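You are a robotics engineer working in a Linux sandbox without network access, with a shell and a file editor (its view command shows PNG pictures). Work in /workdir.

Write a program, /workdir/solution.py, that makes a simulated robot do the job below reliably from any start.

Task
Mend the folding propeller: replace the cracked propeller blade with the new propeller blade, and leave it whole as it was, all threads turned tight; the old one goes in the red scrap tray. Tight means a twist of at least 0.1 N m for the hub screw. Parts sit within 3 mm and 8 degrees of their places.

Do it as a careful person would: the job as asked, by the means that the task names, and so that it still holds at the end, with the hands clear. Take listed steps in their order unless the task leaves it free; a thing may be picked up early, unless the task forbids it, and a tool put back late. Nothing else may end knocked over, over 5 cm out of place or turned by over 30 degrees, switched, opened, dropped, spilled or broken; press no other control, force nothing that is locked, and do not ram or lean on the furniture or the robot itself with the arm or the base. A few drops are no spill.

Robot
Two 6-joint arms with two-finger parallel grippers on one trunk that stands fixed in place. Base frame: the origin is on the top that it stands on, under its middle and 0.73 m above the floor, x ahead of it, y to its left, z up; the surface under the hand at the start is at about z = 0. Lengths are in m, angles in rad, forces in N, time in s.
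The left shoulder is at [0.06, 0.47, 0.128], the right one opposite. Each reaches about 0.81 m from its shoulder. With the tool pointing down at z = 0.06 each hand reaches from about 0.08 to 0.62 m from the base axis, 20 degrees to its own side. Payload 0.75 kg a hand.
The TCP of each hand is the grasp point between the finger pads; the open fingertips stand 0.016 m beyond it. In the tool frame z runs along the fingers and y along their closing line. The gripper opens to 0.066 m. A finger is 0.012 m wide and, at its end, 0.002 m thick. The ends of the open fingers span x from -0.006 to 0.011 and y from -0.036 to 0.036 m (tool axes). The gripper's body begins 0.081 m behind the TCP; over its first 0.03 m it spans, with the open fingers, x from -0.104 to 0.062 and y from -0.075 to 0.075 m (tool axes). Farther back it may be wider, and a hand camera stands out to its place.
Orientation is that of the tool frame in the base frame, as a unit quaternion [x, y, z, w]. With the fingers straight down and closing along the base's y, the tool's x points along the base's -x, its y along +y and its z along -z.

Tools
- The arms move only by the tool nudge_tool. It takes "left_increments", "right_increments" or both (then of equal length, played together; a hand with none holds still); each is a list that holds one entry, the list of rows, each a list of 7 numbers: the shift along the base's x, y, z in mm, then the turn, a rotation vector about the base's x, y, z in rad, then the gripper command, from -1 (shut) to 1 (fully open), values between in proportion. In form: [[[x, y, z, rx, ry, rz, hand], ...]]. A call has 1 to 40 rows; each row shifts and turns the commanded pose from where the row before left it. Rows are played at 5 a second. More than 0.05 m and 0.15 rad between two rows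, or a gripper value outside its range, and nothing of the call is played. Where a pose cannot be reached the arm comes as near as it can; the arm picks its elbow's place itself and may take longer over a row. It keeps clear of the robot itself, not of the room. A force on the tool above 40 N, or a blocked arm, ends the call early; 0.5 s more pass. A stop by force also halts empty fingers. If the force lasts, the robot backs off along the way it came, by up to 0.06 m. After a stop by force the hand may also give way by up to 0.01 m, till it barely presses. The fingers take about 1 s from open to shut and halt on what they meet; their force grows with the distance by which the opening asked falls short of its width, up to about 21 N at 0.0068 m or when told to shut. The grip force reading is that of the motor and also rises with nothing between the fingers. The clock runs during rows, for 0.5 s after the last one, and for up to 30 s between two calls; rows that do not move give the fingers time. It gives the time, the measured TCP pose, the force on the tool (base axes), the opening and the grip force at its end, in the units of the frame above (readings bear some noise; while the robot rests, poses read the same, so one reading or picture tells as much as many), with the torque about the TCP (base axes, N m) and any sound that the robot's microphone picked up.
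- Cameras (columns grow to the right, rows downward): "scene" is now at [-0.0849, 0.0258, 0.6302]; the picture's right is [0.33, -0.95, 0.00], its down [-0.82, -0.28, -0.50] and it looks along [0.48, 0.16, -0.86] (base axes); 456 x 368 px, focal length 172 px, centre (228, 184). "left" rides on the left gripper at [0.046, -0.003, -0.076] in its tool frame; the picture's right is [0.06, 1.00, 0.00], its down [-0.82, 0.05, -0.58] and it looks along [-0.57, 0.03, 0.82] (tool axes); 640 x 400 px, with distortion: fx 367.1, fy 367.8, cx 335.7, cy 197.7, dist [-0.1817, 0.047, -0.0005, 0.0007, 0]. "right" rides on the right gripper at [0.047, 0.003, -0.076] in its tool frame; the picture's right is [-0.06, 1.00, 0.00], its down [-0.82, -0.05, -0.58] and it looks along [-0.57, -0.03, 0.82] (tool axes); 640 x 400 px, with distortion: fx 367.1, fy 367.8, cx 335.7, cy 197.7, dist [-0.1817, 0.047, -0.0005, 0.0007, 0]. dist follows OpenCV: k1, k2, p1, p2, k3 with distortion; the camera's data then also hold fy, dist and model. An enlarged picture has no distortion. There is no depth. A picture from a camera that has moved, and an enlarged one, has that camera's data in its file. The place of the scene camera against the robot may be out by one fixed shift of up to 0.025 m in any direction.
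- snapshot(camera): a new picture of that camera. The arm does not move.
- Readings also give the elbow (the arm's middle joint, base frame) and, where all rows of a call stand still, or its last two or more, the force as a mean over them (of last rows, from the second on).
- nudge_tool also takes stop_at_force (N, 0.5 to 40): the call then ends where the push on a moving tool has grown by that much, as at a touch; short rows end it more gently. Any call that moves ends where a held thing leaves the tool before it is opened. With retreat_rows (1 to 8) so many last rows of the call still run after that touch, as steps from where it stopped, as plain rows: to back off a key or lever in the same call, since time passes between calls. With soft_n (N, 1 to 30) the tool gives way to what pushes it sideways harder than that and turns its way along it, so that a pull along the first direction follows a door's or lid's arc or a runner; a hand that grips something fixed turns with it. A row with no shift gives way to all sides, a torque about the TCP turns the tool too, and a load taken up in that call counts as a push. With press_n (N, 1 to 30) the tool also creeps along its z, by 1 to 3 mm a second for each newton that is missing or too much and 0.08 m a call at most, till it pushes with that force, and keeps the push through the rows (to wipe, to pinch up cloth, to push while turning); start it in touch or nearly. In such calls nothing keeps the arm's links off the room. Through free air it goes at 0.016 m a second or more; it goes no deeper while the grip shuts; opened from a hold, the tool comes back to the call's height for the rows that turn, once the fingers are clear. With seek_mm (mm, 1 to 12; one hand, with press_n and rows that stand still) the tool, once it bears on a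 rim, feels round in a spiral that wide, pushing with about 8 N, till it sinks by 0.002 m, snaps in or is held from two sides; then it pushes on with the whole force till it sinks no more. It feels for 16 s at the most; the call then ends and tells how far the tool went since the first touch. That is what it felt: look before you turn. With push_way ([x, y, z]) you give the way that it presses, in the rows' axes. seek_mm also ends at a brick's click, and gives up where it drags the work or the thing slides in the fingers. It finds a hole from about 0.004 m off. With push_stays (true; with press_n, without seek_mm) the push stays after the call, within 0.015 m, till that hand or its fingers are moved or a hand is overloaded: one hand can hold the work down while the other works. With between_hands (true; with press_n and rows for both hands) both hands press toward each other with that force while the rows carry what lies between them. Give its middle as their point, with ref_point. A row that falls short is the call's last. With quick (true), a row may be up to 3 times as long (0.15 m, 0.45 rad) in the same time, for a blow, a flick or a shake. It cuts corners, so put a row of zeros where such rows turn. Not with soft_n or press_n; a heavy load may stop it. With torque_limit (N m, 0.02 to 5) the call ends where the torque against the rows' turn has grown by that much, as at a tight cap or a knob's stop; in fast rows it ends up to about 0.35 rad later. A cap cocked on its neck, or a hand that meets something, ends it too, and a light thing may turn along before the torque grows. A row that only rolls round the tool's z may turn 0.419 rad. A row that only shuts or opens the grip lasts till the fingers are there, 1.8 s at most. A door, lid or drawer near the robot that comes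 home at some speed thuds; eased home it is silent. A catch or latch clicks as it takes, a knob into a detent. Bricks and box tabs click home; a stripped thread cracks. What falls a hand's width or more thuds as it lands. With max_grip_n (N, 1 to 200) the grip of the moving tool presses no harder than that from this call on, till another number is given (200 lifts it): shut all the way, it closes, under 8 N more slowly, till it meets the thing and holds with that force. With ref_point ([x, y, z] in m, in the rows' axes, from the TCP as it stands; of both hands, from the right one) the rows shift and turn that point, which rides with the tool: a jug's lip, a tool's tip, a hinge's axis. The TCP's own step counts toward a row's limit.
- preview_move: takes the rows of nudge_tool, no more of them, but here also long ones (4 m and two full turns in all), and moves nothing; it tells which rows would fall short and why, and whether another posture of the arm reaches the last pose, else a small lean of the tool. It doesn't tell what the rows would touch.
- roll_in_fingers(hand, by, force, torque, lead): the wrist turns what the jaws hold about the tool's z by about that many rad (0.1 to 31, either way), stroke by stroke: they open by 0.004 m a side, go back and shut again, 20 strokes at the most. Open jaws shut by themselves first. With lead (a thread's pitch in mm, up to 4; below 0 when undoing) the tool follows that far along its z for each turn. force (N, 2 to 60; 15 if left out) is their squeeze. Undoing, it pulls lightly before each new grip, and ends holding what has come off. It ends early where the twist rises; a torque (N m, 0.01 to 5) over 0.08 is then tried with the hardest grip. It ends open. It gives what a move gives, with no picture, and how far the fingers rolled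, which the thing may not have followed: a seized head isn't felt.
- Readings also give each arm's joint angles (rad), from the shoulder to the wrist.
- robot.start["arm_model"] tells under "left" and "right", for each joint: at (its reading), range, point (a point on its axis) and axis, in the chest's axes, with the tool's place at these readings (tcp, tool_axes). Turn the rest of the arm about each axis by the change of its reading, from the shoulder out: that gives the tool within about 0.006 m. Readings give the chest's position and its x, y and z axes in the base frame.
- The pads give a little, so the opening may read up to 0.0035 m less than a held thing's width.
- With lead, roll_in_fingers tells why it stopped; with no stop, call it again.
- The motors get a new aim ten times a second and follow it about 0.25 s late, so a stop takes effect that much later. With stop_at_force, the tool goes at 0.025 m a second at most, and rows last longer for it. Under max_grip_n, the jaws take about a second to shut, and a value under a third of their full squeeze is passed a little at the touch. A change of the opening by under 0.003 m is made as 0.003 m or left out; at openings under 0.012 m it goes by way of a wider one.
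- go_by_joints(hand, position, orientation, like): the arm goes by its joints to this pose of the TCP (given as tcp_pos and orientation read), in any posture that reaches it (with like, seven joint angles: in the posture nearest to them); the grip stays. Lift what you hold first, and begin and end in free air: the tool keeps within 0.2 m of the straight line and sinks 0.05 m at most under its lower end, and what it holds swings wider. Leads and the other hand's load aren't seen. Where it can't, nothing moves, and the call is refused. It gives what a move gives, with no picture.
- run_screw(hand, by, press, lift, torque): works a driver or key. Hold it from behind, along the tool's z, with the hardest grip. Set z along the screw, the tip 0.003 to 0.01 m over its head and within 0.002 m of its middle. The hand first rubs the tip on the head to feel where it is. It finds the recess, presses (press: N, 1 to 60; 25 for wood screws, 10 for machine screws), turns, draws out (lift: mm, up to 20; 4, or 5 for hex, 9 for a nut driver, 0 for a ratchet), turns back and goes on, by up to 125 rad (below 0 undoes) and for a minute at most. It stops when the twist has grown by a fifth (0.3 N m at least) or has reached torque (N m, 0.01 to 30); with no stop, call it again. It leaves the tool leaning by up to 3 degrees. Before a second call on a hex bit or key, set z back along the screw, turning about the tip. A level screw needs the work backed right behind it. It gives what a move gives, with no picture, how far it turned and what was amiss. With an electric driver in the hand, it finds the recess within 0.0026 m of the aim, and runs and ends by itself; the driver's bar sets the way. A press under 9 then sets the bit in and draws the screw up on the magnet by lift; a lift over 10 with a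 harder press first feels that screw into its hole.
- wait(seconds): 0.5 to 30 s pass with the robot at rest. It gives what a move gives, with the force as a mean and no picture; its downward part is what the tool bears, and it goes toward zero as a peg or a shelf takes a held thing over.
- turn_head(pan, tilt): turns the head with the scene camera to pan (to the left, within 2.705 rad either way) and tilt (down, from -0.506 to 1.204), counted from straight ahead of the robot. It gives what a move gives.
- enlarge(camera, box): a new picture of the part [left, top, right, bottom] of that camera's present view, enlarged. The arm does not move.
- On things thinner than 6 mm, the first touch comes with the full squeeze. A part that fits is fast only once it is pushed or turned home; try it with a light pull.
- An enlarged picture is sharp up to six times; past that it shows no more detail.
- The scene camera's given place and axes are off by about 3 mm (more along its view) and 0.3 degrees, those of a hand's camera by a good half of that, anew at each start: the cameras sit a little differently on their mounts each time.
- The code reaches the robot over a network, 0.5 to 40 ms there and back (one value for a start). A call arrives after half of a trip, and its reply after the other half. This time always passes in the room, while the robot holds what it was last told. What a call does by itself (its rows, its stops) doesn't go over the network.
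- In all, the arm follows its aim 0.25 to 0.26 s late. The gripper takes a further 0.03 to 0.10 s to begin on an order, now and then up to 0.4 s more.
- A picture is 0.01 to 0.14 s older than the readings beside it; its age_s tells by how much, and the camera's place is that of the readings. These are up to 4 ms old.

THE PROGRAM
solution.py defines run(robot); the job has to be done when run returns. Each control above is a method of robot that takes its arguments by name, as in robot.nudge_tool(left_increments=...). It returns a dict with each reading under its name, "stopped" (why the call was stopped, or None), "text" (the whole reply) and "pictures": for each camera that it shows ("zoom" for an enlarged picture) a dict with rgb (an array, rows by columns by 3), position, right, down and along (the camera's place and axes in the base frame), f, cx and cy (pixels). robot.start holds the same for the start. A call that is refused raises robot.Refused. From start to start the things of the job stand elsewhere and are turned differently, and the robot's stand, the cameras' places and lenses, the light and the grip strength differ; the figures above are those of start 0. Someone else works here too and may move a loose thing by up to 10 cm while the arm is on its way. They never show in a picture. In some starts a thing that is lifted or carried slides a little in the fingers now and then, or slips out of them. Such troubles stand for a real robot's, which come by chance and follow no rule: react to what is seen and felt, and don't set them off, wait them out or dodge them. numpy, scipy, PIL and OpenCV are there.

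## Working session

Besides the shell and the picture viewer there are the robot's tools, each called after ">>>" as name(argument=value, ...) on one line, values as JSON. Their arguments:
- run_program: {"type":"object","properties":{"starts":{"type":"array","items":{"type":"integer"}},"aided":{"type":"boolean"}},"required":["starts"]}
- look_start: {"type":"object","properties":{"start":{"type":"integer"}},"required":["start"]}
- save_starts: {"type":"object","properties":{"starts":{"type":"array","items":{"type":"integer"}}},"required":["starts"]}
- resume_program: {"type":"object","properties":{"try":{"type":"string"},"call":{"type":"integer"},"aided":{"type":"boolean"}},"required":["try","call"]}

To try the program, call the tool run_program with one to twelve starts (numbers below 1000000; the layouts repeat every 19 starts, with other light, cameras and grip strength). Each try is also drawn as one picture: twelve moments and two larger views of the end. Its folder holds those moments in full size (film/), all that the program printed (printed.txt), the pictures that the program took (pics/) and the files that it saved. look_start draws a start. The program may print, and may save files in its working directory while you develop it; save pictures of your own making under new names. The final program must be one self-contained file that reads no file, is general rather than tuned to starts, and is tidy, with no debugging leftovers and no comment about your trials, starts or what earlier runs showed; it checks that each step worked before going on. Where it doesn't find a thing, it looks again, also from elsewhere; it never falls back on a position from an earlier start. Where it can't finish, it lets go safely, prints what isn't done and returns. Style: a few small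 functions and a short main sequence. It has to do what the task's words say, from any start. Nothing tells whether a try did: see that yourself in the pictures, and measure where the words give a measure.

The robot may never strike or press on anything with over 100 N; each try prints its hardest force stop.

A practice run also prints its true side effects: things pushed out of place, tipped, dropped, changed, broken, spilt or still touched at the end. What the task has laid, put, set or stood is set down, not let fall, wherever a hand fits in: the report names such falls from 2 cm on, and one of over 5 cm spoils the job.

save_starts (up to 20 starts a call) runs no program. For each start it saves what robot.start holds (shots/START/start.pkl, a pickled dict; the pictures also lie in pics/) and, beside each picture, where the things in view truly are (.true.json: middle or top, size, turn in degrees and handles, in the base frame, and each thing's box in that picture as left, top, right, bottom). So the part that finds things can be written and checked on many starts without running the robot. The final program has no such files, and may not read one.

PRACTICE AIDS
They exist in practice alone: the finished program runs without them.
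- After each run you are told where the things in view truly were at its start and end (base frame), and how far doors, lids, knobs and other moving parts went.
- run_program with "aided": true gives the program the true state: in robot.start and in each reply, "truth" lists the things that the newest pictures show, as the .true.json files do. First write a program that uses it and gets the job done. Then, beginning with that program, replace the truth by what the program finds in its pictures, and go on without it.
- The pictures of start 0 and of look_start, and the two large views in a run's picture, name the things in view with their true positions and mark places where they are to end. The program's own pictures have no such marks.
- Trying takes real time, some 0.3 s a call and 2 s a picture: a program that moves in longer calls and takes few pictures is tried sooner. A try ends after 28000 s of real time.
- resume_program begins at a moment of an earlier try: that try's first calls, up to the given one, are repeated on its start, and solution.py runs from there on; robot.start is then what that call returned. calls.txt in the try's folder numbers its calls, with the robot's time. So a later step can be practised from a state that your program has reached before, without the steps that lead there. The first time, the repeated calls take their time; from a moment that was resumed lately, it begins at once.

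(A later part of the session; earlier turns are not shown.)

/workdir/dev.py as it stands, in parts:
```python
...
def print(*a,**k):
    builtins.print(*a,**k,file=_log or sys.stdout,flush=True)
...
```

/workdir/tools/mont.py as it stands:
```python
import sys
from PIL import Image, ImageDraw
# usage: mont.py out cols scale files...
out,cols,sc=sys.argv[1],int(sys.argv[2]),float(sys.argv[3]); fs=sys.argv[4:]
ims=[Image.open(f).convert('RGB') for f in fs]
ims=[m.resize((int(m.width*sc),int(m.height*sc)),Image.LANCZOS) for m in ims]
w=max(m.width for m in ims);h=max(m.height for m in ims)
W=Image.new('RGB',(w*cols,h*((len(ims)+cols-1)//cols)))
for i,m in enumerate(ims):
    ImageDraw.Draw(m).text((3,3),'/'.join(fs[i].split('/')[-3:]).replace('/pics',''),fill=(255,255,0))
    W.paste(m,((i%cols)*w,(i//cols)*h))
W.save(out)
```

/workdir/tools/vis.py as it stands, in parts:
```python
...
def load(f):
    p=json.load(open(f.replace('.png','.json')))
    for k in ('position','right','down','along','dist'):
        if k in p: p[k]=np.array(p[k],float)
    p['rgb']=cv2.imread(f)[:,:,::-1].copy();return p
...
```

>>> run_program(starts=[10,1,0,3], aided=true)

```text
start 10: the program crashed; ended at 623 s after 408 calls; force stops 0; side effects: pr blade1 is still touched; picture: runs/070_start10/film.png
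truly, at the start (base frame, m): propeller blade middle [0.305, -0.004, 0.067], turned 90.0 degrees; propeller blade middle [0.228, 0.184, 0.005], turned 71.0 degrees; hub plate middle [0.305, -0.1, 0.08], turned -90.0 degrees; spinner cap middle [0.305, -0.1, 0.094], turned -90.0 degrees; cracked propeller blade middle [0.305, -0.196, 0.067], turned -90.0 degrees; scrap top [0.42, 0.12, 0.004], turned -90.0 degrees; red scrap tray middle [0.42, 0.12, 0.011], turned -90.0 degrees; screw block middle [0.4, -0.156, 0.004], turned -108.0 degrees; cross screwdriver middle [0.143, -0.237, 0.015], turned 109.0 degrees; propeller leaflet middle [0.583, -0.066, 0.133], turned -89.0 degrees; camera lens middle [0.41, 0.355, 0.015], turned -90.0 degrees; lens cap middle [0.225, 0.355, 0.006], turned -90.0 degrees; gimbal yoke middle [0.57, -0.43, 0.033], turned -92.0 degrees
truly, at the end (base frame, m): propeller blade middle [0.305, -0.004, 0.067], turned 90.0 degrees; propeller blade middle [0.301, -0.197, 0.089], turned -90.0 degrees; hub plate middle [0.346, -0.437, 0.008], turned -89.0 degrees; hub screw middle [0.345, -0.42, 0.008], turned -125.0 degrees; spinner cap middle [0.424, -0.377, 0.018], turned -90.0 degrees; cracked propeller blade middle [0.423, 0.118, 0.009], turned -91.0 degrees; scrap top [0.42, 0.12, 0.004], turned -90.0 degrees; screw block middle [0.4, -0.156, 0.004], turned -108.0 degrees; cross screwdriver middle [0.143, -0.237, 0.015], turned 109.0 degrees; lens cap middle [0.225, 0.355, 0.006], turned -90.0 degrees; camera lens middle [0.41, 0.355, 0.015], turned -90.0 degrees; large silver thumb nut middle [0.225, 0.43, 0.007], turned -90.0 degrees; survey camera middle [0.41, 0.465, 0.022], turned -90.0 degrees; propeller leaflet middle [0.583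, -0.066, 0.133], turned -89.0 degrees; red scrap tray middle [0.42, 0.12, 0.011], turned -90.0 degrees; pan motor middle [0.225, 0.505, 0.01], turned -90.0 degrees
Traceback (most recent call last):
  File "solution.py", line 1146, in run
    f()
    ~^^
  File "solution.py", line 1138, in <lambda>
    ('new',lambda:(park(*b.arms),fit_new_blade(b,clearance(overview(b))))),('plate_on',plate_on),('tighten',lambda:[tighten(b,s) for s in b.screws]),('cap_on',cap_on),('park',lambda:park(*b.arms))]
                                 ~~~~~~~~~~~~~^^^^^^^^^^^^^^^^^^^^^^^^^^
  File "solution.py", line 1077, in fit_new_blade
    mount(bench, new, RING_GRIP, BLADE_SEAT, 10, 1.5)
    ~~~~~^^^^^^^^^^^^^^^^^^^^^^^^^^^^^^^^^^^^^^^^^^^^
  File "solution.py", line 958, in mount
    raise Failure(f'the {thing.name} does not go onto the hub')
<run_path>.Failure: the new blade does not go onto the hub

start 1: the program crashed; ended at 393 s after 200 calls; force stops 0; side effects: none; picture: runs/070_start1/film.png
truly, at the start (base frame, m): propeller blade middle [0.355, 0.046, 0.067], turned 90.0 degrees; propeller blade middle [0.194, 0.057, 0.005], turned -133.0 degrees; hub plate middle [0.355, -0.05, 0.08], turned -90.0 degrees; spinner cap middle [0.355, -0.05, 0.094], turned -90.0 degrees; cracked propeller blade middle [0.355, -0.146, 0.067], turned -90.0 degrees; scrap top [0.47, 0.17, 0.004], turned -90.0 degrees; red scrap tray middle [0.47, 0.17, 0.011], turned -90.0 degrees; cross screwdriver middle [0.173, -0.236, 0.015], turned 78.0 degrees; screw block middle [0.423, -0.137, 0.004], turned -96.0 degrees; lens cap middle [0.275, 0.405, 0.006], turned -90.0 degrees; camera lens middle [0.46, 0.405, 0.015], turned -90.0 degrees; propeller leaflet middle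 [0.639, -0.084, 0.133], turned -91.0 degrees; large silver thumb nut middle [0.275, 0.48, 0.007], turned -90.0 degrees
truly, at the end (base frame, m): propeller blade middle [0.354, 0.046, 0.067], turned 91.0 degrees; propeller blade middle [0.194, 0.057, 0.005], turned -133.0 degrees; hub plate middle [0.355, -0.05, 0.08], turned -87.0 degrees; hub screw middle [0.355, -0.032, 0.078], turned -58.0 degrees; hub screw middle [0.355, -0.068, 0.079], turned 84.0 degrees; spinner cap middle [0.432, -0.343, 0.018], turned -90.0 degrees; cracked propeller blade middle [0.355, -0.146, 0.067], turned -90.0 degrees; scrap top [0.47, 0.17, 0.004], turned -90.0 degrees; screw block middle [0.423, -0.137, 0.004], turned -96.0 degrees; lens cap middle [0.275, 0.405, 0.006], turned -90.0 degrees; large silver thumb nut middle [0.275, 0.48, 0.007], turned -90.0 degrees; camera lens middle [0.46, 0.405, 0.015], turned -90.0 degrees; red scrap tray middle [0.47, 0.17, 0.011], turned -90.0 degrees; propeller leaflet middle [0.639, -0.084, 0.133], turned -91.0 degrees; cross screwdriver middle [0.173, -0.236, 0.015], turned 78.0 degrees; pan motor middle [0.275, 0.555, 0.01], turned -90.0 degrees
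Traceback (most recent call last):
  File "solution.py", line 1146, in run
    f()
    ~^^
  File "solution.py", line 1137, in <lambda>
    ('plate',lambda:take_off(b,room,b.plate,PLATE_GRIP,40)),('scrap',lambda:(park(*b.arms),scrap(b,clearance(overview(b))))),
                    ~~~~~~~~^^^^^^^^^^^^^^^^^^^^^^^^^^^^^^
  File "solution.py", line 1046, in take_off
    take(bench, bench.right, part, grip, lift)
    ~~~~^^^^^^^^^^^^^^^^^^^^^^^^^^^^^^^^^^^^^^
  File "solution.py", line 894, in take
    check_hold(arm, thing, grip.width)
    ~~~~~~~~~~^^^^^^^^^^^^^^^^^^^^^^^^
  File "solution.py", line 865, in check_hold
    raise Mishap(f'the {thing.name} is not in the fingers')
<run_path>.Mishap: the hub plate is not in the fingers

start 0: the program crashed; ended at 603 s after 409 calls; force stops 0; side effects: pr blade1 is still touched; picture: runs/070_start0/film.png
truly, at the start (base frame, m): propeller blade middle [0.305, 0.096, 0.067], turned 90.0 degrees; propeller blade middle [0.125, 0.093, 0.005], turned -66.0 degrees; hub plate middle [0.305, 0.0, 0.08], turned -90.0 degrees; spinner cap middle [0.305, 0.0, 0.094], turned -90.0 degrees; cracked propeller blade middle [0.305, -0.096, 0.067], turned -90.0 degrees; scrap top [0.42, 0.22, 0.004], turned -90.0 degrees; red scrap tray middle [0.42, 0.22, 0.011], turned -90.0 degrees; screw block middle [0.43, 0.017, 0.004], turned -120.0 degrees; propeller leaflet middle [0.589, 0.02, 0.133], turned -89.0 degrees; cross screwdriver middle [0.115, -0.178, 0.015], turned 106.0 degrees; gimbal yoke middle [0.57, -0.33, 0.033], turned -92.0 degrees; camera lens middle [0.41, 0.455, 0.015], turned -90.0 degrees; lens cap middle [0.225, 0.455, 0.006], turned -90.0 degrees
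truly, at the end (base frame, m): propeller blade middle [0.305, 0.096, 0.067], turned 90.0 degrees; propeller blade middle [0.302, -0.095, 0.088], turned -90.0 degrees; hub plate middle [0.442, -0.391, 0.008], turned -90.0 degrees; spinner cap middle [0.409, -0.293, 0.018], turned -90.0 degrees; cracked propeller blade middle [0.424, 0.223, 0.009], turned 90.0 degrees; scrap top [0.42, 0.22, 0.004], turned -90.0 degrees; screw block middle [0.43, 0.017, 0.004], turned -120.0 degrees; lens cap middle [0.225, 0.455, 0.006], turned -90.0 degrees; camera lens middle [0.41, 0.455, 0.015], turned -90.0 degrees; cross screwdriver middle [0.115, -0.178, 0.015], turned 106.0 degrees; red scrap tray middle [0.42, 0.22, 0.011], turned -90.0 degrees; propeller leaflet middle [0.589, 0.02, 0.133], turned -89.0 degrees; large silver thumb nut middle [0.225, 0.53, 0.007], turned -90.0 degrees; survey camera middle [0.41, 0.565, 0.022], turned -90.0 degrees; pan motor middle [0.225, 0.605, 0.01], turned -90.0 degrees; gimbal yoke middle [0.57, -0.33, 0.033], turned -92.0 degrees
Traceback (most recent call last):
  File "solution.py", line 1146, in run
    f()
    ~^^
  File "solution.py", line 1138, in <lambda>
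    ('new',lambda:(park(*b.arms),fit_new_blade(b,clearance(overview(b))))),('plate_on',plate_on),('tighten',lambda:[tighten(b,s) for s in b.screws]),('cap_on',cap_on),('park',lambda:park(*b.arms))]
                                 ~~~~~~~~~~~~~^^^^^^^^^^^^^^^^^^^^^^^^^^
  File "solution.py", line 1077, in fit_new_blade
    mount(bench, new, RING_GRIP, BLADE_SEAT, 10, 1.5)
    ~~~~~^^^^^^^^^^^^^^^^^^^^^^^^^^^^^^^^^^^^^^^^^^^^
  File "solution.py", line 958, in mount
    raise Failure(f'the {thing.name} does not go onto the hub')
<run_path>.Failure: the new blade does not go onto the hub

start 3: the program crashed; ended at 431 s after 204 calls; force stops 0; side effects: none; picture: runs/070_start3/film.png
truly, at the start (base frame, m): propeller blade middle [0.255, 0.046, 0.067], turned 90.0 degrees; propeller blade middle [0.19, 0.233, 0.005], turned -125.0 degrees; hub plate middle [0.255, -0.05, 0.08], turned -90.0 degrees; spinner cap middle [0.255, -0.05, 0.094], turned -90.0 degrees; cracked propeller blade middle [0.255, -0.146, 0.067], turned -90.0 degrees; scrap top [0.347, 0.028, 0.004], turned -89.0 degrees; propeller leaflet middle [0.519, 0.016, 0.133], turned -92.0 degrees; red scrap tray middle [0.347, 0.028, 0.011], turned -89.0 degrees; screw block middle [0.347, -0.211, 0.004], turned -62.0 degrees; cross screwdriver middle [0.115, -0.156, 0.015], turned 61.0 degrees; camera lens middle [0.36, 0.405, 0.015], turned -90.0 degrees; gimbal yoke middle [0.52, -0.38, 0.033], turned -92.0 degrees; lens cap middle [0.175, 0.405, 0.006], turned -90.0 degrees
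truly, at the end (base frame, m): propeller blade middle [0.254, 0.046, 0.067], turned 90.0 degrees; propeller blade middle [0.19, 0.233, 0.005], turned -125.0 degrees; hub plate middle [0.255, -0.049, 0.08], turned -80.0 degrees; hub screw middle [0.253, -0.034, 0.08], turned 79.0 degrees; hub screw middle [0.258, -0.066, 0.08], turned 168.0 degrees; spinner cap middle [0.405, -0.295, 0.018], turned -96.0 degrees; cracked propeller blade middle [0.255, -0.146, 0.067], turned -90.0 degrees; scrap top [0.347, 0.028, 0.004], turned -89.0 degrees; red scrap tray middle [0.347, 0.028, 0.011], turned -89.0 degrees; camera lens middle [0.36, 0.405, 0.015], turned -90.0 degrees; cross screwdriver middle [0.115, -0.156, 0.015], turned 61.0 degrees; screw block middle [0.347, -0.211, 0.004], turned -62.0 degrees; lens cap middle [0.175, 0.405, 0.006], turned -90.0 degrees; propeller leaflet middle [0.519, 0.016, 0.133], turned -92.0 degrees; survey camera middle [0.36, 0.515, 0.022], turned -90.0 degrees; large silver thumb nut middle [0.175, 0.48, 0.007], turned -90.0 degrees
Traceback (most recent call last):
  File "solution.py", line 1146, in run
    f()
    ~^^
  File "solution.py", line 1137, in <lambda>
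    ('plate',lambda:take_off(b,room,b.plate,PLATE_GRIP,40)),('scrap',lambda:(park(*b.arms),scrap(b,clearance(overview(b))))),
                    ~~~~~~~~^^^^^^^^^^^^^^^^^^^^^^^^^^^^^^
  File "solution.py", line 1050, in take_off
    set_down(bench, bench.right, part, grip, place)
    ~~~~~~~~^^^^^^^^^^^^^^^^^^^^^^^^^^^^^^^^^^^^^^^
  File "solution.py", line 910, in set_down
    travel(arm, hand(0))
    ~~~~~~^^^^^^^^^^^^^^
  File "solution.py", line 688, in travel
    arm.swing(overhead(T))
    ~~~~~~~~~^^^^^^^^^^^^^
  File "solution.py", line 566, in swing
    raise Failure(f'the {self.side} arm was held up on its way: {stop}')
<run_path>.Failure: the right arm was held up on its way: stopped in row 1 (right hand): the held thing left the tool; the commanded pose is now the measured one
```

```bash
cd /workdir; for s in 1 3; do echo "#### $s"; grep -v '^  fit.*True' runs/070_start$s/log.txt | cut -c1-200; done
```

```text
#### 1
locate propeller jig 0.99 [356.  -46.    0.    0.    0.    0.5]
cracks [0.79 0.02]
locate scrap tray 1.00 [478.  174.    0.    0.    0.   92.7]
locate new blade 0.82 [ 250.   116.     0.    -0.    -0.  -131.9]
===== cap 22.5
at r t33 [ 0.3  1.1  0.2  0.1 -0.5 -0. ] F [ 2.5  4.1 -2.7] gap 39.9  
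shut r t34 [ 0.4 -0.1  0.2 -0.1 -0.3 -0.3] F [2.8 4.5 0.5] gap 27.4  
  !! right t36.7  pop
in hand [-0.5  0.2 -0.2 -0.1 -1.  -0.4]
set r t44 [ 0.3  0.7  0.8  0.1 -0.1 -0. ] F [2.9 2.2 5.7] gap 27.4  
[('propeller', [355, 46, 67], 90, 0), ('propeller', [194, 57, 5], -133, 0), ('hub plate', [355, -50, 80], -90, 0), ('spinner c', [432, -343, 18], -90, 0), ('cracked p', [355, -146, 67], -90, 0)]
===== undo 48.9
undone [([355, -32, 73], -90, 0), ([355, -68, 79], 94, 0)]
undone [([355, -32, 78], -59, 0), ([355, -68, 79], 85, 0)]
[('propeller', [354, 46, 67], 91, 0), ('propeller', [194, 57, 5], -133, 0), ('hub plate', [355, -50, 80], -94, 0), ('hub screw', [355, -32, 78], -59, 0), ('hub screw', [355, -68, 79], 85, 0), ('spinne
===== plate 373.4
at r t389 [-0.3  0.4  1.3  0.1  0.1 -0.2] F [3.3 5.8 1.4] gap 26.7  
shut r t390 [ 0.6 -0.1  1.1  0.1  0.1 -0.3] F [2.9 4.1 0.8] gap 13.9  
  !! right t393.2 stopped in row 9 (right hand): the held thing left the tool; the commanded pose is now the measured one 
#### 3
locate propeller jig 0.99 [250.  -56.    0.    0.    0.    0.5]
cracks [0.77 0.03]
locate scrap tray 1.00 [350.   22.    0.    0.    0.   90.7]
locate new blade 0.97 [ 232.   290.     0.    -0.    -0.  -123.9]
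===== cap 24.8
at r t35 [ 1.1  1.9 -0.2  0.6 -0.1  0.1] F [-0.9 -2.7 -3.5] gap 39.9  
shut r t36 [ 0.8 -0.1  0.   0.1  0.1  0. ] F [-0.9 -0.4  0.2] gap 27.4  
  !! right t38.8  pop
in hand [-0.2  0.   0.5  0.1 -0.6 -0. ]
set r t46 [ 0.3  0.2 -0.1  0.   0.2 -0. ] F [-0.7  0.4  1.7] gap 27.0  
[('propeller', [255, 46, 67], 90, 0), ('propeller', [190, 233, 5], -125, 0), ('hub plate', [255, -50, 80], -90, 0), ('spinner c', [405, -295, 18], -96, 0), ('cracked p', [255, -146, 67], -90, 0)]
===== undo 51.3
undone [([255, -32, 73], -90, 0), ([255, -68, 79], 149, 0)]
undone [([255, -32, 79], 66, 0), ([255, -68, 79], 158, 0)]
[('propeller', [254, 46, 67], 90, 0), ('propeller', [190, 233, 5], -125, 0), ('hub plate', [255, -50, 80], -93, 0), ('hub screw', [255, -32, 79], 66, 0), ('hub screw', [255, -68, 79], 158, 0), ('spinn
===== plate 410.6
at r t426 [-0.8 -0.9  0.7 -0.1  0.2 -0. ] F [-3.  -7.4 -3. ] gap 27.0  
shut r t427 [-0.  -0.   0.7  0.1 -0.1 -0.1] F [2.7 4.2 1.7] gap 13.7  
  !! right t431.4 stopped in row 1 (right hand): the held thing left the tool; the commanded pose is now the measured one 
```

```bash
cd /workdir && sed -n '/===== plate /,$p' runs/070_start10/log.txt | cut -c1-170 | head -120
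```

```text
===== plate 387.0
  fit24 hub plate True 99 137 rel [ 0.1  1.   0.6 -0.2  0.  -0. ] at [ 309.1 -101.7   72.    -0.1   -0.1   89.9]
  fit25 hub plate True 116 150 rel [-0.1  0.1  0.1 -0.   0.   0. ] at [ 309.1 -101.7   72.    -0.1   -0.1   89.9]
  fit26 hub plate True 198 302 rel [-0.5  0.   0.  -0.  -0.1 -0. ] at [ 309.  -101.8   72.    -0.1   -0.1   89.9]
at r t403 [-0.2 -0.   0.1  0.1 -0.1 -0.1] F [3.3 5.9 1.5] gap 26.7  
shut r t404 [ 0.7 -0.4  0.1  0.1 -0.1 -0.2] F [1.5 3.3 0.8] gap 13.7  
  fit27 hub plate True 183 227 rel [-0.3 -2.1 -0.8  1.8 -0.2  0.2] at [ 350.4 -444.1   28.2   -1.4    1.8   89.6]
in hand [ 1.   0.2  0.8 -0.1 -1.9  0.1]
set r t417 [ 1.3  0.2  0.8 -0.1  0.   0.1] F [-0.1 -0.2  0.1] gap 13.7  
[('propeller', [305, -4, 67], 90, 0), ('propeller', [228, 184, 5], 71, 0), ('hub plate', [346, -437, 8], -89, 0), ('hub screw', [345, -420, 8], -125, 0), ('hub screw', [3
===== scrap 421.9
  fit28 cracked blade True 72 134 rel [-0.9 -0.7  0.7 -0.  -0.2  0.1] at [ 308.9 -119.7   62.     0.1   -0.1  -90.4]
  fit29 cracked blade True 75 145 rel [ 0.3  0.1  0.6 -0.1  0.1 -0.1] at [ 308.8 -119.8   62.     0.1   -0.1  -90.3]
  fit30 cracked blade True 101 180 rel [-0.2  0.   0.5 -0.1 -0.  -0. ] at [ 308.8 -119.8   62.     0.1   -0.1  -90.3]
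at r t437 [-1.  -1.   0.7 -0.3  0.2  0.2] F [-3.4 -3.2 -3.2] gap 36.0  
shut r t438 [ 1.6 -0.8  1.  -0.1 -0.  -0. ] F [ 0.1 -0.2 -0.2] gap 23.1  
  fit31 cracked blade True 104 154 rel [-0.2 -0.1  1.1 -0.1 -0.3  0.5] at [225.7   5.   26.3   0.    0.1 150.1]
  fit32 cracked blade True 105 148 rel [-0.   0.   0.1  0.   0.   0. ] at [225.4   4.8  25.7   0.    0.2 150.1]
in hand [ 0.3  0.2  2.  -0.   0.   0.6]
set r t455 [-1.2 -1.2 -0.7 -0.2  0.3 -0.3] F [-1.  -2.7 -0.8] gap 23.1  
  fit33 scrap tray True 94 107 rel [ 1.1 -0.9  7.1  0.4  0.  -0.6] at [423.6 120.1  -0.2   0.    0.   89.1]
  fit34 cracked blade True 88 112 rel [-1.9  5.9  0.2 -0.5  0.   0. ] at [226.2   4.5   0.1   0.   -0.  149.6]
  fit35 cracked blade True 98 144 rel [ 1.2  1.1 -0.6 -0.  -0.1  0.1] at [226.1   3.9   0.1   0.1  -0.  149.5]
  fit36 cracked blade True 123 177 rel [ 0.2  0.2  0.2 -0.  -0.  -0. ] at [226.    3.8   0.1   0.1  -0.  149.5]
at l t482 [ 0.8 -1.2  2.2 -0.4 -0.2  0.1] F [-3.5  9.6  1. ] gap 36.0  
shut l t483 [ 0.3 -1.2  2.2 -0.3 -0.1  0.1] F [-3.1  8.   0.4] gap 22.9  
  fit37 cracked blade True 73 149 rel [ 0.1  1.7  0.8 -0.6 -0.1 -0. ] at [426.8 192.9  39.   -0.5  -0.9 -90.8]
  fit38 cracked blade True 85 151 rel [ 0.   0.1 -0.1  0.1 -0.   0. ] at [426.8 192.9  39.   -0.4  -0.8 -90.9]
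in hand [-2.5 -0.3  1.9  0.3  0.8  0.1]
set l t497 [ 1.1 -0.4  0.9 -0.2 -0.2 -0.1] F [-7.2  5.7 -0.3] gap 22.9  
[('propeller', [305, -4, 67], 90, 0), ('propeller', [228, 184, 5], 71, 0), ('hub plate', [346, -437, 8], -89, 0), ('spinner c', [424, -377, 18], -90, 0), ('cracked p', [4
===== new 502.9
  fit39 new blade True 90 113 rel [-1.1  1.  -0.9 -0.2 -0.2 -0.1] at [206.1 109.1   0.    0.   -0.   70.9]
  fit40 new blade True 102 146 rel [-0.3  0.1 -0.9  0.  -0.1 -0. ] at [206.1 109.    0.1   0.   -0.   70.9]
  fit41 new blade True 98 178 rel [-0.3 -0.2 -0.3  0.  -0.  -0. ] at [206.  109.    0.1   0.   -0.   70.9]
at l t517 [-0.4 -0.  -0.3  0.1 -0.   0.3] F [-0.5  1.3 -0.1] gap 35.9  
shut l t518 [-0.9 -0.  -0.3  0.1  0.1  0.2] F [-1.4  1.3  0. ] gap 23.1  
  fit42 new blade True 80 149 rel [ 0.1  0.8  0.4 -0.4 -0.1  0.1] at [ 230.1    3.2   32.2   -0.7   -0.9 -120.2]
  fit43 new blade True 86 149 rel [ 0.  -0.   0.2 -0.  -0.   0. ] at [ 230.1    3.1   31.8   -0.8   -0.9 -120.2]
in hand [-1.1 -0.2 -0.3  0.1  0.4  0.4]
set l t535 [ 0.4 -1.3  3.3 -0.5 -0.1 -0.3] F [ 0.5 -0.2  1.2] gap 23.1  
  fit44 new blade True 91 115 rel [ 0.9 -0.5  0.8 -0.   0.   0. ] at [ 228.7    2.1   -0.     0.     0.  -120.3]
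  fit45 new blade True 103 143 rel [ 1.  -0.7  1.1 -0.2 -0.   0.1] at [ 229.1    2.    -0.1    0.    -0.  -120.4]
  fit46 new blade True 89 180 rel [ 0.6 -0.2  0.6 -0.1  0.   0. ] at [ 229.3    2.    -0.1    0.    -0.  -120.4]
at r t559 [ 0.1  1.   1.3  0.1 -0.3  0.2] F [-3.3 -7.5 -1.7] gap 36.0  
shut r t560 [ 0.3  1.3  1.7  0.1 -0.3  0.2] F [ -3.5 -10.1   0.3] gap 23.1  
  fit47 new blade True 102 152 rel [-0.2 -0.5 -0.3 -0.7  1.  -1.3] at [ 307.5 -120.9   94.3   -0.3   -0.8  -88.9]
  fit48 new blade True 89 151 rel [ 0.  0. -0.  0.  0.  0.] at [ 307.5 -120.9   94.3   -0.2   -0.8  -88.9]
in hand [-0.5  0.1  1.8  0.1  0.9 -1.4]
  fit49 propeller jig True 181 229 rel [-0.9  0.7 -1.4  0.1 -0.1 -0. ] at [ 309.2 -102.3    0.2    0.    -0.2   -0.2]
  fit50 new blade True 111 162 rel [ 0.   0.  -0.  -0.1  0.  -0. ] at [ 308.2 -120.9   92.7   -0.3   -1.   -88.9]
  fit51 propeller jig False 5 76 rel [-0.  0.  0. -0.  0. -0.] at [ 309.2 -102.3    0.2    0.    -0.2   -0.2]
  fit52 propeller jig True 172 210 rel [ 0.3  0.2 -0.1  0.  -0.   0. ] at [ 309.2 -102.3    0.2    0.    -0.2   -0.2]
  fit53 new blade True 103 162 rel [-0. -0.  0. -0.  0. -0.] at [ 309.2 -120.7   77.7   -0.    -0.2  -90.2]
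  fit54 propeller jig True 30 82 rel [-0.1 -0.5 -0.1  0.2 -0.1  0.1] at [ 309.1 -102.3    0.2    0.    -0.2   -0.2]
trimmed r t583 [ 0.9  0.2  0.7 -0.1  0.5  0. ] F [ 7.5  9.2 -3.4] gap 23.1  
in r t584 [ 0.8  0.7  7.9  0.3 -0.4  0. ] F [2.5 1.9 7.7] gap 23.1  
  fit55 new blade True 95 150 rel [-0.1  0.1 -0.1 -0.5  0.   0.1] at [ 305.9 -120.9   84.    -0.8   -0.7  -90.2]
  fit56 new blade True 82 150 rel [ 0. -0.  0.  0. -0.  0.] at [ 305.9 -120.9   84.1   -0.7   -0.7  -90.2]
in hand [-0.3  0.2  1.7  0.1  1.5 -1.3]
  fit57 propeller jig True 176 220 rel [-0.3  0.1 -0.3  0.  -0.  -0. ] at [ 309.1 -102.3    0.2    0.    -0.2   -0.2]
  fit58 new blade True 111 161 rel [ 0.   0.  -0.  -0.1  0.  -0. ] at [ 306.1 -120.9   84.    -0.8   -0.8  -90.2]
  fit59 propeller jig True 26 80 rel [ 0.1 -0.4 -0.1  0.1  0.  -0.1] at [ 309.1 -102.3    0.2    0.    -0.2   -0.2]
  fit60 propeller jig True 175 212 rel [-0.   0.5 -0.2 -0.  -0.  -0. ] at [ 309.1 -102.3    0.2    0.    -0.2   -0.2]
  fit61 new blade True 102 161 rel [ 0.  0. -0. -0.  0.  0.] at [ 308.4 -119.4   78.5    0.4   -0.3  -90.2]
  fit62 propeller jig True 36 83 rel [ 0.  -0.2 -0.   0.   0.  -0. ] at [ 309.1 -102.3    0.2    0.    -0.2   -0.2]
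trimmed r t592 [-0.1 -0.2 -0.1 -0.6  0.2  0.2] F [ 4.3  5.1 -2.6] gap 23.1  
in r t593 [ 1.2  0.6  6.5  0.4 -0.4 -0.3] F [2.1 2.3 8.6] gap 23.1  
seated r t594 [ 1.3  1.1  6.   0.6 -0.5 -0.3] F [ 2.3  2.2 18.2] gap 23.1  
  fit63 new blade True 75 149 rel [ 0.1  0.2  0.8 -1.6  0.3 -0.2] at [ 305.  -122.3   77.6   -2.3   -1.7  -89.6]
  fit64 new blade True 86 149 rel [ 0.   0.  -0.1 -0.  -0.   0. ] at [ 305.  -122.3   77.8   -2.3   -1.7  -89.6]
in hand [-0.2  0.1  2.1  0.1  3.3 -1.7]
  fit65 propeller jig True 175 215 rel [-0.2 -0.  -0.1  0.  -0.  -0. ] at [ 309.1 -102.3    0.2    0.    -0.2   -0.2]
  fit66 new blade True 58 162 rel [-0.  -0.   0.   0.1  0.  -0. ] at [ 305.2 -122.3   77.9   -2.2   -1.6  -89.6]
  fit67 propeller jig True 25 82 rel [ 0.1 -0.2 -0.   0.   0.  -0. ] at [ 309.1 -102.3    0.2    0.    -0.2   -0.2]
  fit68 propeller jig True 174 219 rel [-0.2  0.2 -0.1 -0.  -0.  -0. ] at [ 309.1 -102.3    0.2    0.    -0.2   -0.2]
  fit69 new blade True 54 162 rel [ 0.  0. -0.  0. -0.  0.] at [ 308.5 -119.3   78.1    0.1   -0.1  -90. ]
  fit70 propeller jig True 31 84 rel [-0.  -0.2  0.   0.  -0.   0. ] at [ 309.1 -102.3    0.2    0.    -0.2   -0.2]
trimmed r t602 [-0.3 -0.4 -0.2  0.2 -0.3  0.1] F [1.6 0.9 4. ] gap 23.1  
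in r t604 [ 0.1  0.4  7.3  0.3 -0.3  0.2] F [1.  2.3 7.4] gap 23.1  
  fit71 new blade True 92 150 rel [-0.   0.3 -0.4 -2.3 -0.2  0.7] at [ 306.9 -121.1   84.5   -2.2   -2.1  -91.1]
  fit72 new blade True 86 147 rel [-0.  -0.1  0.3 -0.1  0.   0. ] at [ 307.  -121.5   84.9   -2.2   -2.3  -91. ]
in hand [ 0.5  0.2  1.8 -0.   5.6 -1.1]
  fit73 propeller jig True 178 226 rel [-0.   0.  -0.5  0.1 -0.   0. ] at [ 309.1 -102.3    0.2    0.    -0.2   -0.2]
  fit74 new blade True 94 159 rel [-0.   0.  -0.  -0.1  0.  -0. ] at [ 307.1 -121.7   84.7   -2.4   -2.5  -90.9]
  fit75 propeller jig True 24 81 rel [ 0.  -0.2 -0.   0.   0.  -0. ] at [ 309.1 -102.3    0.2    0.    -0.2   -0.2]
  fit76 propeller jig True 167 219 rel [ 0.   0.3  0.  -0.   0.   0. ] at [ 309.1 -102.3    0.2    0.    -0.2   -0.2]
  fit77 new blade True 88 159 rel [ 0. -0. -0. -0.  0.  0.] at [ 309.9 -120.4   76.9   -0.2   -0.1  -90.4]
  fit78 propeller jig True 33 88 rel [-0.  -0.2  0.   0.  -0.   0. ] at [ 309.1 -102.3    0.2    0.    -0.2   -0.2]
trimmed r t611 [ 0.  -0.4  0.3  0.  -0.3 -0.3] F [2.7 2.6 3.2] gap 23.1  
in r t613 [ 0.1  0.2  7.7  0.1 -0.3 -0.1] F [ 3.   2.6 12.2] gap 23.1  
  fit79 new blade True 85 150 rel [-0.1  0.3 -0.8 -0.7  0.2 -0.2] at [ 306.4 -121.    82.8   -1.1   -0.9  -89.8]
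  fit80 new blade True 78 146 rel [ 0.  -0.1  0.2 -0.   0.   0. ] at [ 306.5 -121.    82.7   -1.1   -1.   -89.8]
in hand [ 0.9  0.3  1.1 -0.1  6.5 -1.4]
  fit81 propeller jig True 174 226 rel [-0.3  0.4 -0.3  0.  -0.  -0. ] at [ 309.1 -102.3    0.2    0.    -0.2   -0.2]
  fit82 new blade True 114 159 rel [-0. -0.  0.  0. -0.  0.] at [ 306.7 -120.8   82.4   -1.    -1.   -89.8]
  fit83 propeller jig True 29 84 rel [-0.  -0.2  0.   0.  -0.   0. ] at [ 309.1 -102.3    0.2    0.    -0.2   -0.2]
  fit84 propeller jig True 164 219 rel [ 0.2  0.3 -0.1  0.   0.   0. ] at [ 309.1 -102.3    0.2    0.    -0.2   -0.2]
  fit85 new blade True 112 160 rel [-0. -0.  0. -0.  0. -0.] at [ 309.3 -120.    79.2    0.4   -0.   -90.3]
  fit86 propeller jig True 33 87 rel [-0.1 -0.2  0.1  0.  -0.   0. ] at [ 309.1 -102.3    0.2    0.    -0.2   -0.2]
trimmed r t620 [ 0.4 -0.4 -1.3 -0.4  0.6  0. ] F [ 6.2  7.5 -3.6] gap 23.1  
in r t622 [ 0.6  0.9  8.2  0.3 -0.2 -0.1] F [ 5.1  3.9 12.3] gap 23.1  
```

```bash
cd /workdir && python3 tools/mont.py /tmp/m.png 2 0.9 runs/070_start10/v0{47,49,53,54,66,68}_*.png; grep -n "in r\|seated\|trimmed\|in hand" runs/070_start0/log.txt | tail -22 | cut -c1-120
```

```text
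23:in hand [-0.7  0.1  4.8  0.3 -0.5  0. ]
34:  !! right t215.7 stopped in row 3 (right hand): the held thing left the tool; the commanded pose is now the measured
47:in hand [2.1 0.  1.4 0.1 0.3 0.7]
58:in hand [-0.2  0.1  1.9  0.  -0.6  0.8]
68:in hand [-0.4  0.1  0.6  0.1  1.4  0.7]
79:in hand [ 0.3 -0.1  0.8 -0.1  1.5 -0.5]
88:in hand [ 1.1  0.   0.3  0.3  0.5 -0.9]
95:trimmed r t566 [-0.1 -0.8  0.8 -0.1  0.4 -0. ] F [ 1.8  4.4 -3.9] gap 23.5  
96:in r t568 [ 0.8  1.5  7.9  0.3  0.2 -0.1] F [ 2.5  3.7 10.2] gap 23.5  
99:in hand [ 1.   0.   0.6  0.2  0.2 -0.7]
106:trimmed r t575 [-0.2  0.9 -1.1 -0.6  0.2 -0.1] F [ 4.1  8.5 -3. ] gap 23.5  
107:in r t576 [-1.  -0.3  7.1 -0.1  0.   0.1] F [ 8.  18.5  4.5] gap 23.5  
110:in hand [ 1.1  0.1  0.5  0.2  0.5 -0.9]
117:trimmed r t583 [-0.7  0.3 -0.1  0.4 -0.   0.2] F [ 9.7 19.1 -0.7] gap 23.5  
118:in r t585 [ 0.2  0.8 10.8  0.6 -0.3  0.2] F [0.3 1.1 4.6] gap 23.5  
121:in hand [ 1.2  0.   0.4  0.2  0.6 -1. ]
128:trimmed r t592 [ 0.1 -0.6 -0.8  0.1 -0.2 -0.1] F [ 7.2 13.5 -1.3] gap 23.5  
129:in r t593 [ 0.4  0.7  8.3  0.3 -0.5 -0. ] F [-2.9 -4.5  1.3] gap 23.5  
132:in hand [ 0.9  0.1  0.6  0.3 -0.1 -0.8]
139:trimmed r t600 [-0.2  0.6 -1.1 -0.5  0.6 -0.2] F [ -5.2 -10.   -1.3] gap 23.5  
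140:in r t602 [ 0.4  1.6  7.3  0.4 -0.3  0.3] F [ 7.1 14.5  3.9] gap 23.5  
```

View /tmp/m.png

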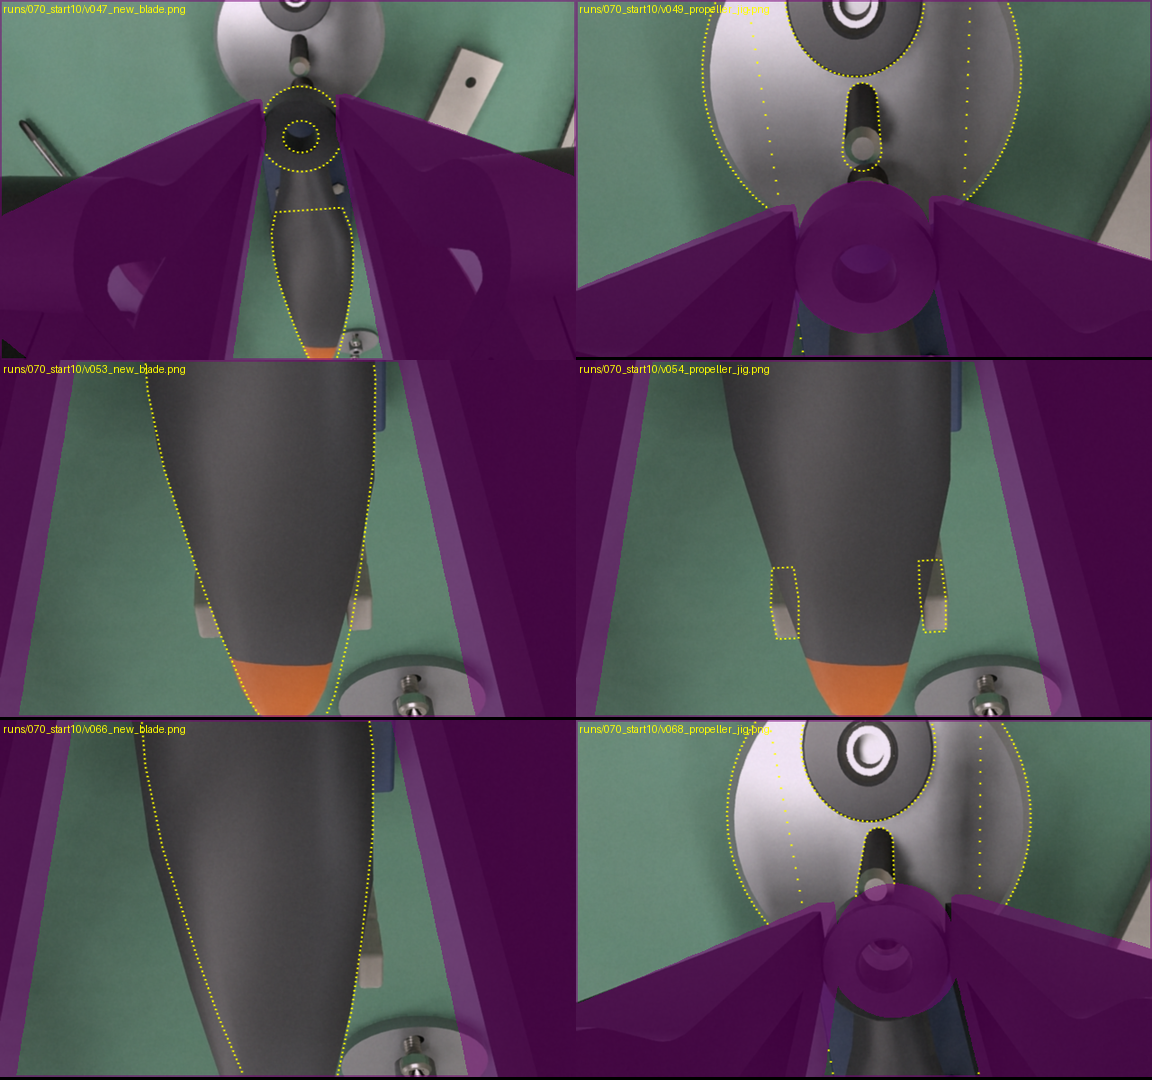

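```bash
cd /workdir && ls shots/0/pics | head; python3 -c "
import json
for t in json.load(open('shots/0/pics/000_scene.true.json'))[:20]: 
    if 'blade' in t['name'] or 'hub' in t['name'] or 'spinner' in t['name']: print(t)
" 2>&1 | cut -c1-600; grep -n " 50[0-9]\.\| 5[67][0-9]\." runs/070_start10/calls.txt | cut -c1-100 | head -50
```

```text
000_left.json
000_left.png
000_left.true.json
000_right.json
000_right.png
000_right.true.json
000_scene.json
000_scene.png
000_scene.true.json
Traceback (most recent call last):
  File "<string>", line 3, in <module>
    for t in json.load(open('shots/0/pics/000_scene.true.json'))[:20]:
             ~~~~~~~~~~~~~~~~~~~~~~~~~~~~~~~~~~~~~~~~~~~~~~~~~~~^^^^^
KeyError: slice(None, 20, None)
280:280 500.3 s nudge_tool
281:281 501.8 s nudge_tool
282:282 501.9 s snapshot
283:283 502.9 s wait
284:284 505.5 s nudge_tool
285:285 505.5 s enlarge
286:286 509.4 s nudge_tool
287:287 509.4 s snapshot
327:327 560.0 s nudge_tool
328:328 562.0 s nudge_tool
329:329 563.6 s nudge_tool
330:330 572.2 s nudge_tool
331:331 575.3 s nudge_tool
332:332 576.3 s nudge_tool
333:333 576.3 s snapshot
334:334 576.4 s enlarge
335:335 576.6 s enlarge
336:336 576.7 s enlarge
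337:337 577.7 s nudge_tool
338:338 577.8 s enlarge
339:339 577.9 s enlarge
340:340 578.8 s nudge_tool
341:341 579.5 s nudge_tool
```

```bash
cd /workdir && python3 -c "
import json
d=json.load(open('shots/0/pics/000_scene.true.json'));print(d.keys())
for k,v in d.items():
  if isinstance(v,list):
    for t in v:
      if 'blade' in t['name'] or 'hub' in t['name'] or 'spinner' in t['name']: print(t)
" 2>&1 | cut -c1-500; python3 tools/mont.py /tmp/m.png 3 0.66 runs/070_start0/v0{61,63,65,66,67,68}_*.png; ls runs/070_start0/v0[5-7]* | tr '\n' ' '
```

```text
dict_keys(['time_s', 'things'])
{'name': 'propeller blade', 'centre': [0.305, 0.096, 0.067], 'size': [0.18, 0.033, 0.01], 'yaw': 90.0, 'tilt': 0, 'foot_top_z': [0.062, 0.072], 'box': [225, 163, 263, 177]}
{'name': 'propeller blade', 'centre': [0.125, 0.093, 0.005], 'size': [0.18, 0.033, 0.01], 'yaw': -66.0, 'tilt': 0, 'foot_top_z': [0.0, 0.01], 'box': [209, 211, 255, 220]}
{'name': 'hub plate', 'centre': [0.305, 0.0, 0.08], 'size': [0.054, 0.054, 0.016], 'yaw': -90.0, 'tilt': 0, 'foot_top_z': [0.072, 0.088]}
{'name': 'spinner cap', 'centre': [0.305, 0.0, 0.094], 'size': [0.055, 0.055, 0.035], 'yaw': -90.0, 'tilt': 0, 'foot_top_z': [0.076, 0.112], 'box': [263, 167, 277, 180]}
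{'name': 'cracked propeller blade', 'centre': [0.305, -0.096, 0.067], 'size': [0.18, 0.033, 0.01], 'yaw': -90.0, 'tilt': 0, 'foot_top_z': [0.062, 0.072], 'box': [275, 176, 317, 191]}
runs/070_start0/v050_new_blade.png runs/070_start0/v051_propeller_jig.png runs/070_start0/v052_propeller_jig.png runs/070_start0/v053_new_blade.png runs/070_start0/v054_propeller_jig.png runs/070_start0/v055_new_blade.png runs/070_start0/v056_new_blade.png runs/070_start0/v057_propeller_jig.png runs/070_start0/v058_new_blade.png runs/070_start0/v059_propeller_jig.png runs/070_start0/v060_propeller_jig.png runs/070_start0/v061_new_blade.png runs/070_start0/v062_propeller_jig.png runs/070_start0/v063_new_blade.png runs/070_start0/v064_new_blade.png runs/070_start0/v065_propeller_jig.png runs/070_start0/v066_new_blade.png runs/070_start0/v067_propeller_jig.png runs/070_start0/v068_propeller_jig.png runs/070_start0/v069_new_blade.png runs/070_start0/v070_propeller_jig.png runs/070_start0/v071_new_blade.png runs/070_start0/v072_new_blade.png runs/070_start0/v073_propeller_jig.png runs/070_start0/v074_new_blade.png runs/070_start0/v075_propeller_jig.png runs/070_start0/v076_propeller_jig.png runs/070_start0/v077_new_blade.png runs/070_start0/v078_propeller_jig.png runs/070_start0/v079_new_blade.png 
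```

View /tmp/m.png

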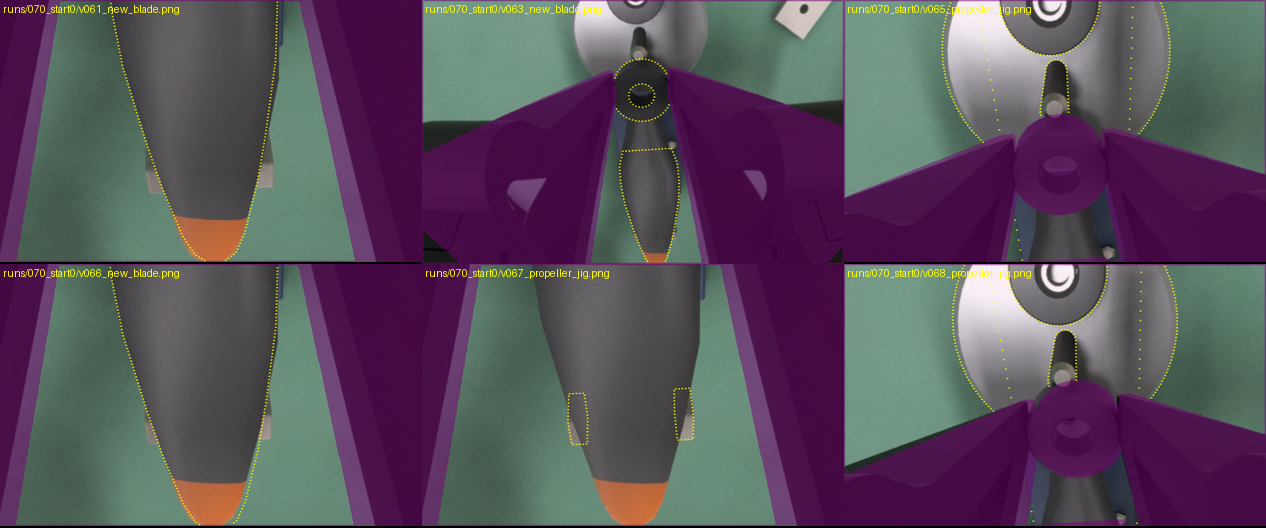

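```bash
cd /workdir && tail -8 runs/070_start3/calls.txt; tail -4 runs/070_start1/calls.txt; ls runs/070_start3/film; cat runs/070_start3/printed.txt | cut -c1-300 | head; sed -n '/===== undo/,/===== plate/p' runs/070_start0/log.txt | cut -c1-150; sed -n '/===== undo/,/===== plate/p' runs/070_start10/log.txt | grep undone
```

```text
197 423.7 s nudge_tool
198 424.4 s nudge_tool
199 425.4 s nudge_tool
200 426.1 s nudge_tool
201 427.0 s nudge_tool
202 429.6 s nudge_tool
203 430.3 s nudge_tool
204 431.4 s nudge_tool
197 388.7 s nudge_tool
198 389.4 s nudge_tool
199 390.5 s nudge_tool
200 393.2 s nudge_tool
00_0s.png
01_13s.png
02_35s.png
03_50s.png
04_76s.png
05_126s.png
06_166s.png
07_213s.png
08_257s.png
09_308s.png
10_408s.png
11_431s.png
Traceback (most recent call last):
  File "solution.py", line 1146, in run
    f()
    ~^^
  File "solution.py", line 1137, in <lambda>
    ('plate',lambda:take_off(b,room,b.plate,PLATE_GRIP,40)),('scrap',lambda:(park(*b.arms),scrap(b,clearance(overview(b))))),
===== undo 52.7
  fit15 propeller jig True 91 178 rel [-1.1  0.3  1.7 -0.1  0.2 -0. ] at [303.9  -3.6   0.1   0.   -0.1  -0.5]
  fit16 hub plate True 191 256 rel [-1.1  0.  -0.3 -0.  -0.1 -0. ] at [303.7  -3.6  72.1  -0.1  -0.1  89.5]
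  fit17 hub plate True 170 231 rel [-0.2  0.1 -0.2 -0.  -0.   0. ] at [303.7  -3.6  72.1  -0.1  -0.1  89.5]
undone [([305, 18, 73], -90, 0), ([305, -18, 79], 101, 0)]
  fit18 propeller jig True 105 185 rel [-2.  -0.7  1.3 -0.  -0.3 -0.3] at [303.7  -4.2   0.1   0.   -0.1  -0.5]
  fit19 hub plate True 158 257 rel [ 0.2 -0.6  0.6 -0.  -0.   0. ] at [303.6  -4.2  72.1  -0.1  -0.1  89.5]
  fit20 hub plate True 172 247 rel [-0.1  0.1 -0.  -0.  -0.   0. ] at [303.6  -4.2  72.1  -0.1  -0.1  89.5]
  !! right t215.7 stopped in row 3 (right hand): the held thing left the tool; the commanded pose is now the measured one 
  fit21 propeller jig True 99 180 rel [-0.6  0.1  0.9 -0.1 -0.2 -0.1] at [303.6  -4.2   0.1   0.   -0.1  -0.5]
  fit22 hub plate True 167 264 rel [-0.  -0.7  0.2  0.1  0.  -0. ] at [303.5  -4.3  72.1  -0.   -0.1  89.5]
  fit23 hub plate True 168 248 rel [ 0.1  0.1 -0.1  0.   0.   0. ] at [303.5  -4.3  72.1  -0.   -0.1  89.5]
undone [([305, 18, 79], 51, 0), ([305, -18, 79], 85, 0)]
[('propeller', [305, 96, 67], 90, 0), ('propeller', [125, 93, 5], -66, 0), ('hub plate', [305, 0, 80], -92, 0), ('hub screw', [305, 18, 79], 51, 0), (
===== plate 387.9
undone [([305, -82, 73], -90, 0), ([305, -118, 79], 111, 0)]
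undone [([305, -82, 79], -126, 0), ([305, -118, 79], 121, 1)]
```

View /workdir/runs/070_start3/film.png

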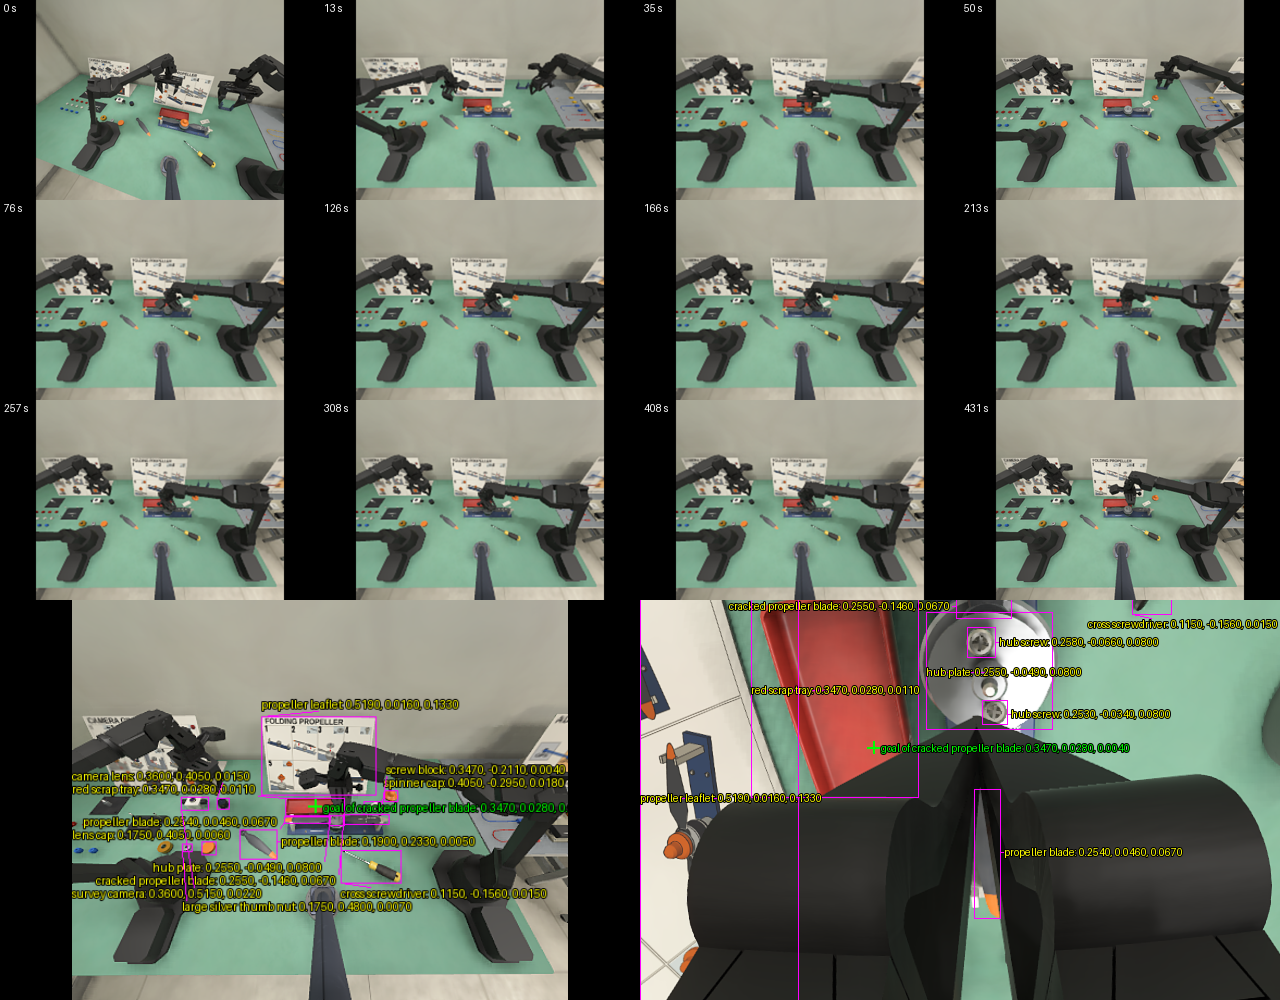

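```bash
cd /workdir && python3 tools/mont.py /tmp/m.png 2 1 runs/070_start10/v0{23,26,27}_*.png runs/070_start1/v0{23,26}_*.png runs/070_start3/v026_*.png; ls runs/070_start1/v02*
```

```text
runs/070_start1/v020_hub_plate.png
runs/070_start1/v021_hub_plate.png
runs/070_start1/v022_hub_plate.png
runs/070_start1/v023_hub_plate.pngTraceback (most recent call last):
  File "/workdir/tools/mont.py", line 5, in <module>
    ims=[Image.open(f).convert('RGB') for f in fs]
         ~~~~~~~~~~^^^
    fp = builtins.open(filename, "rb")
FileNotFoundError: [Errno 2] No such file or directory: 'runs/070_start1/v026_*.png'
```

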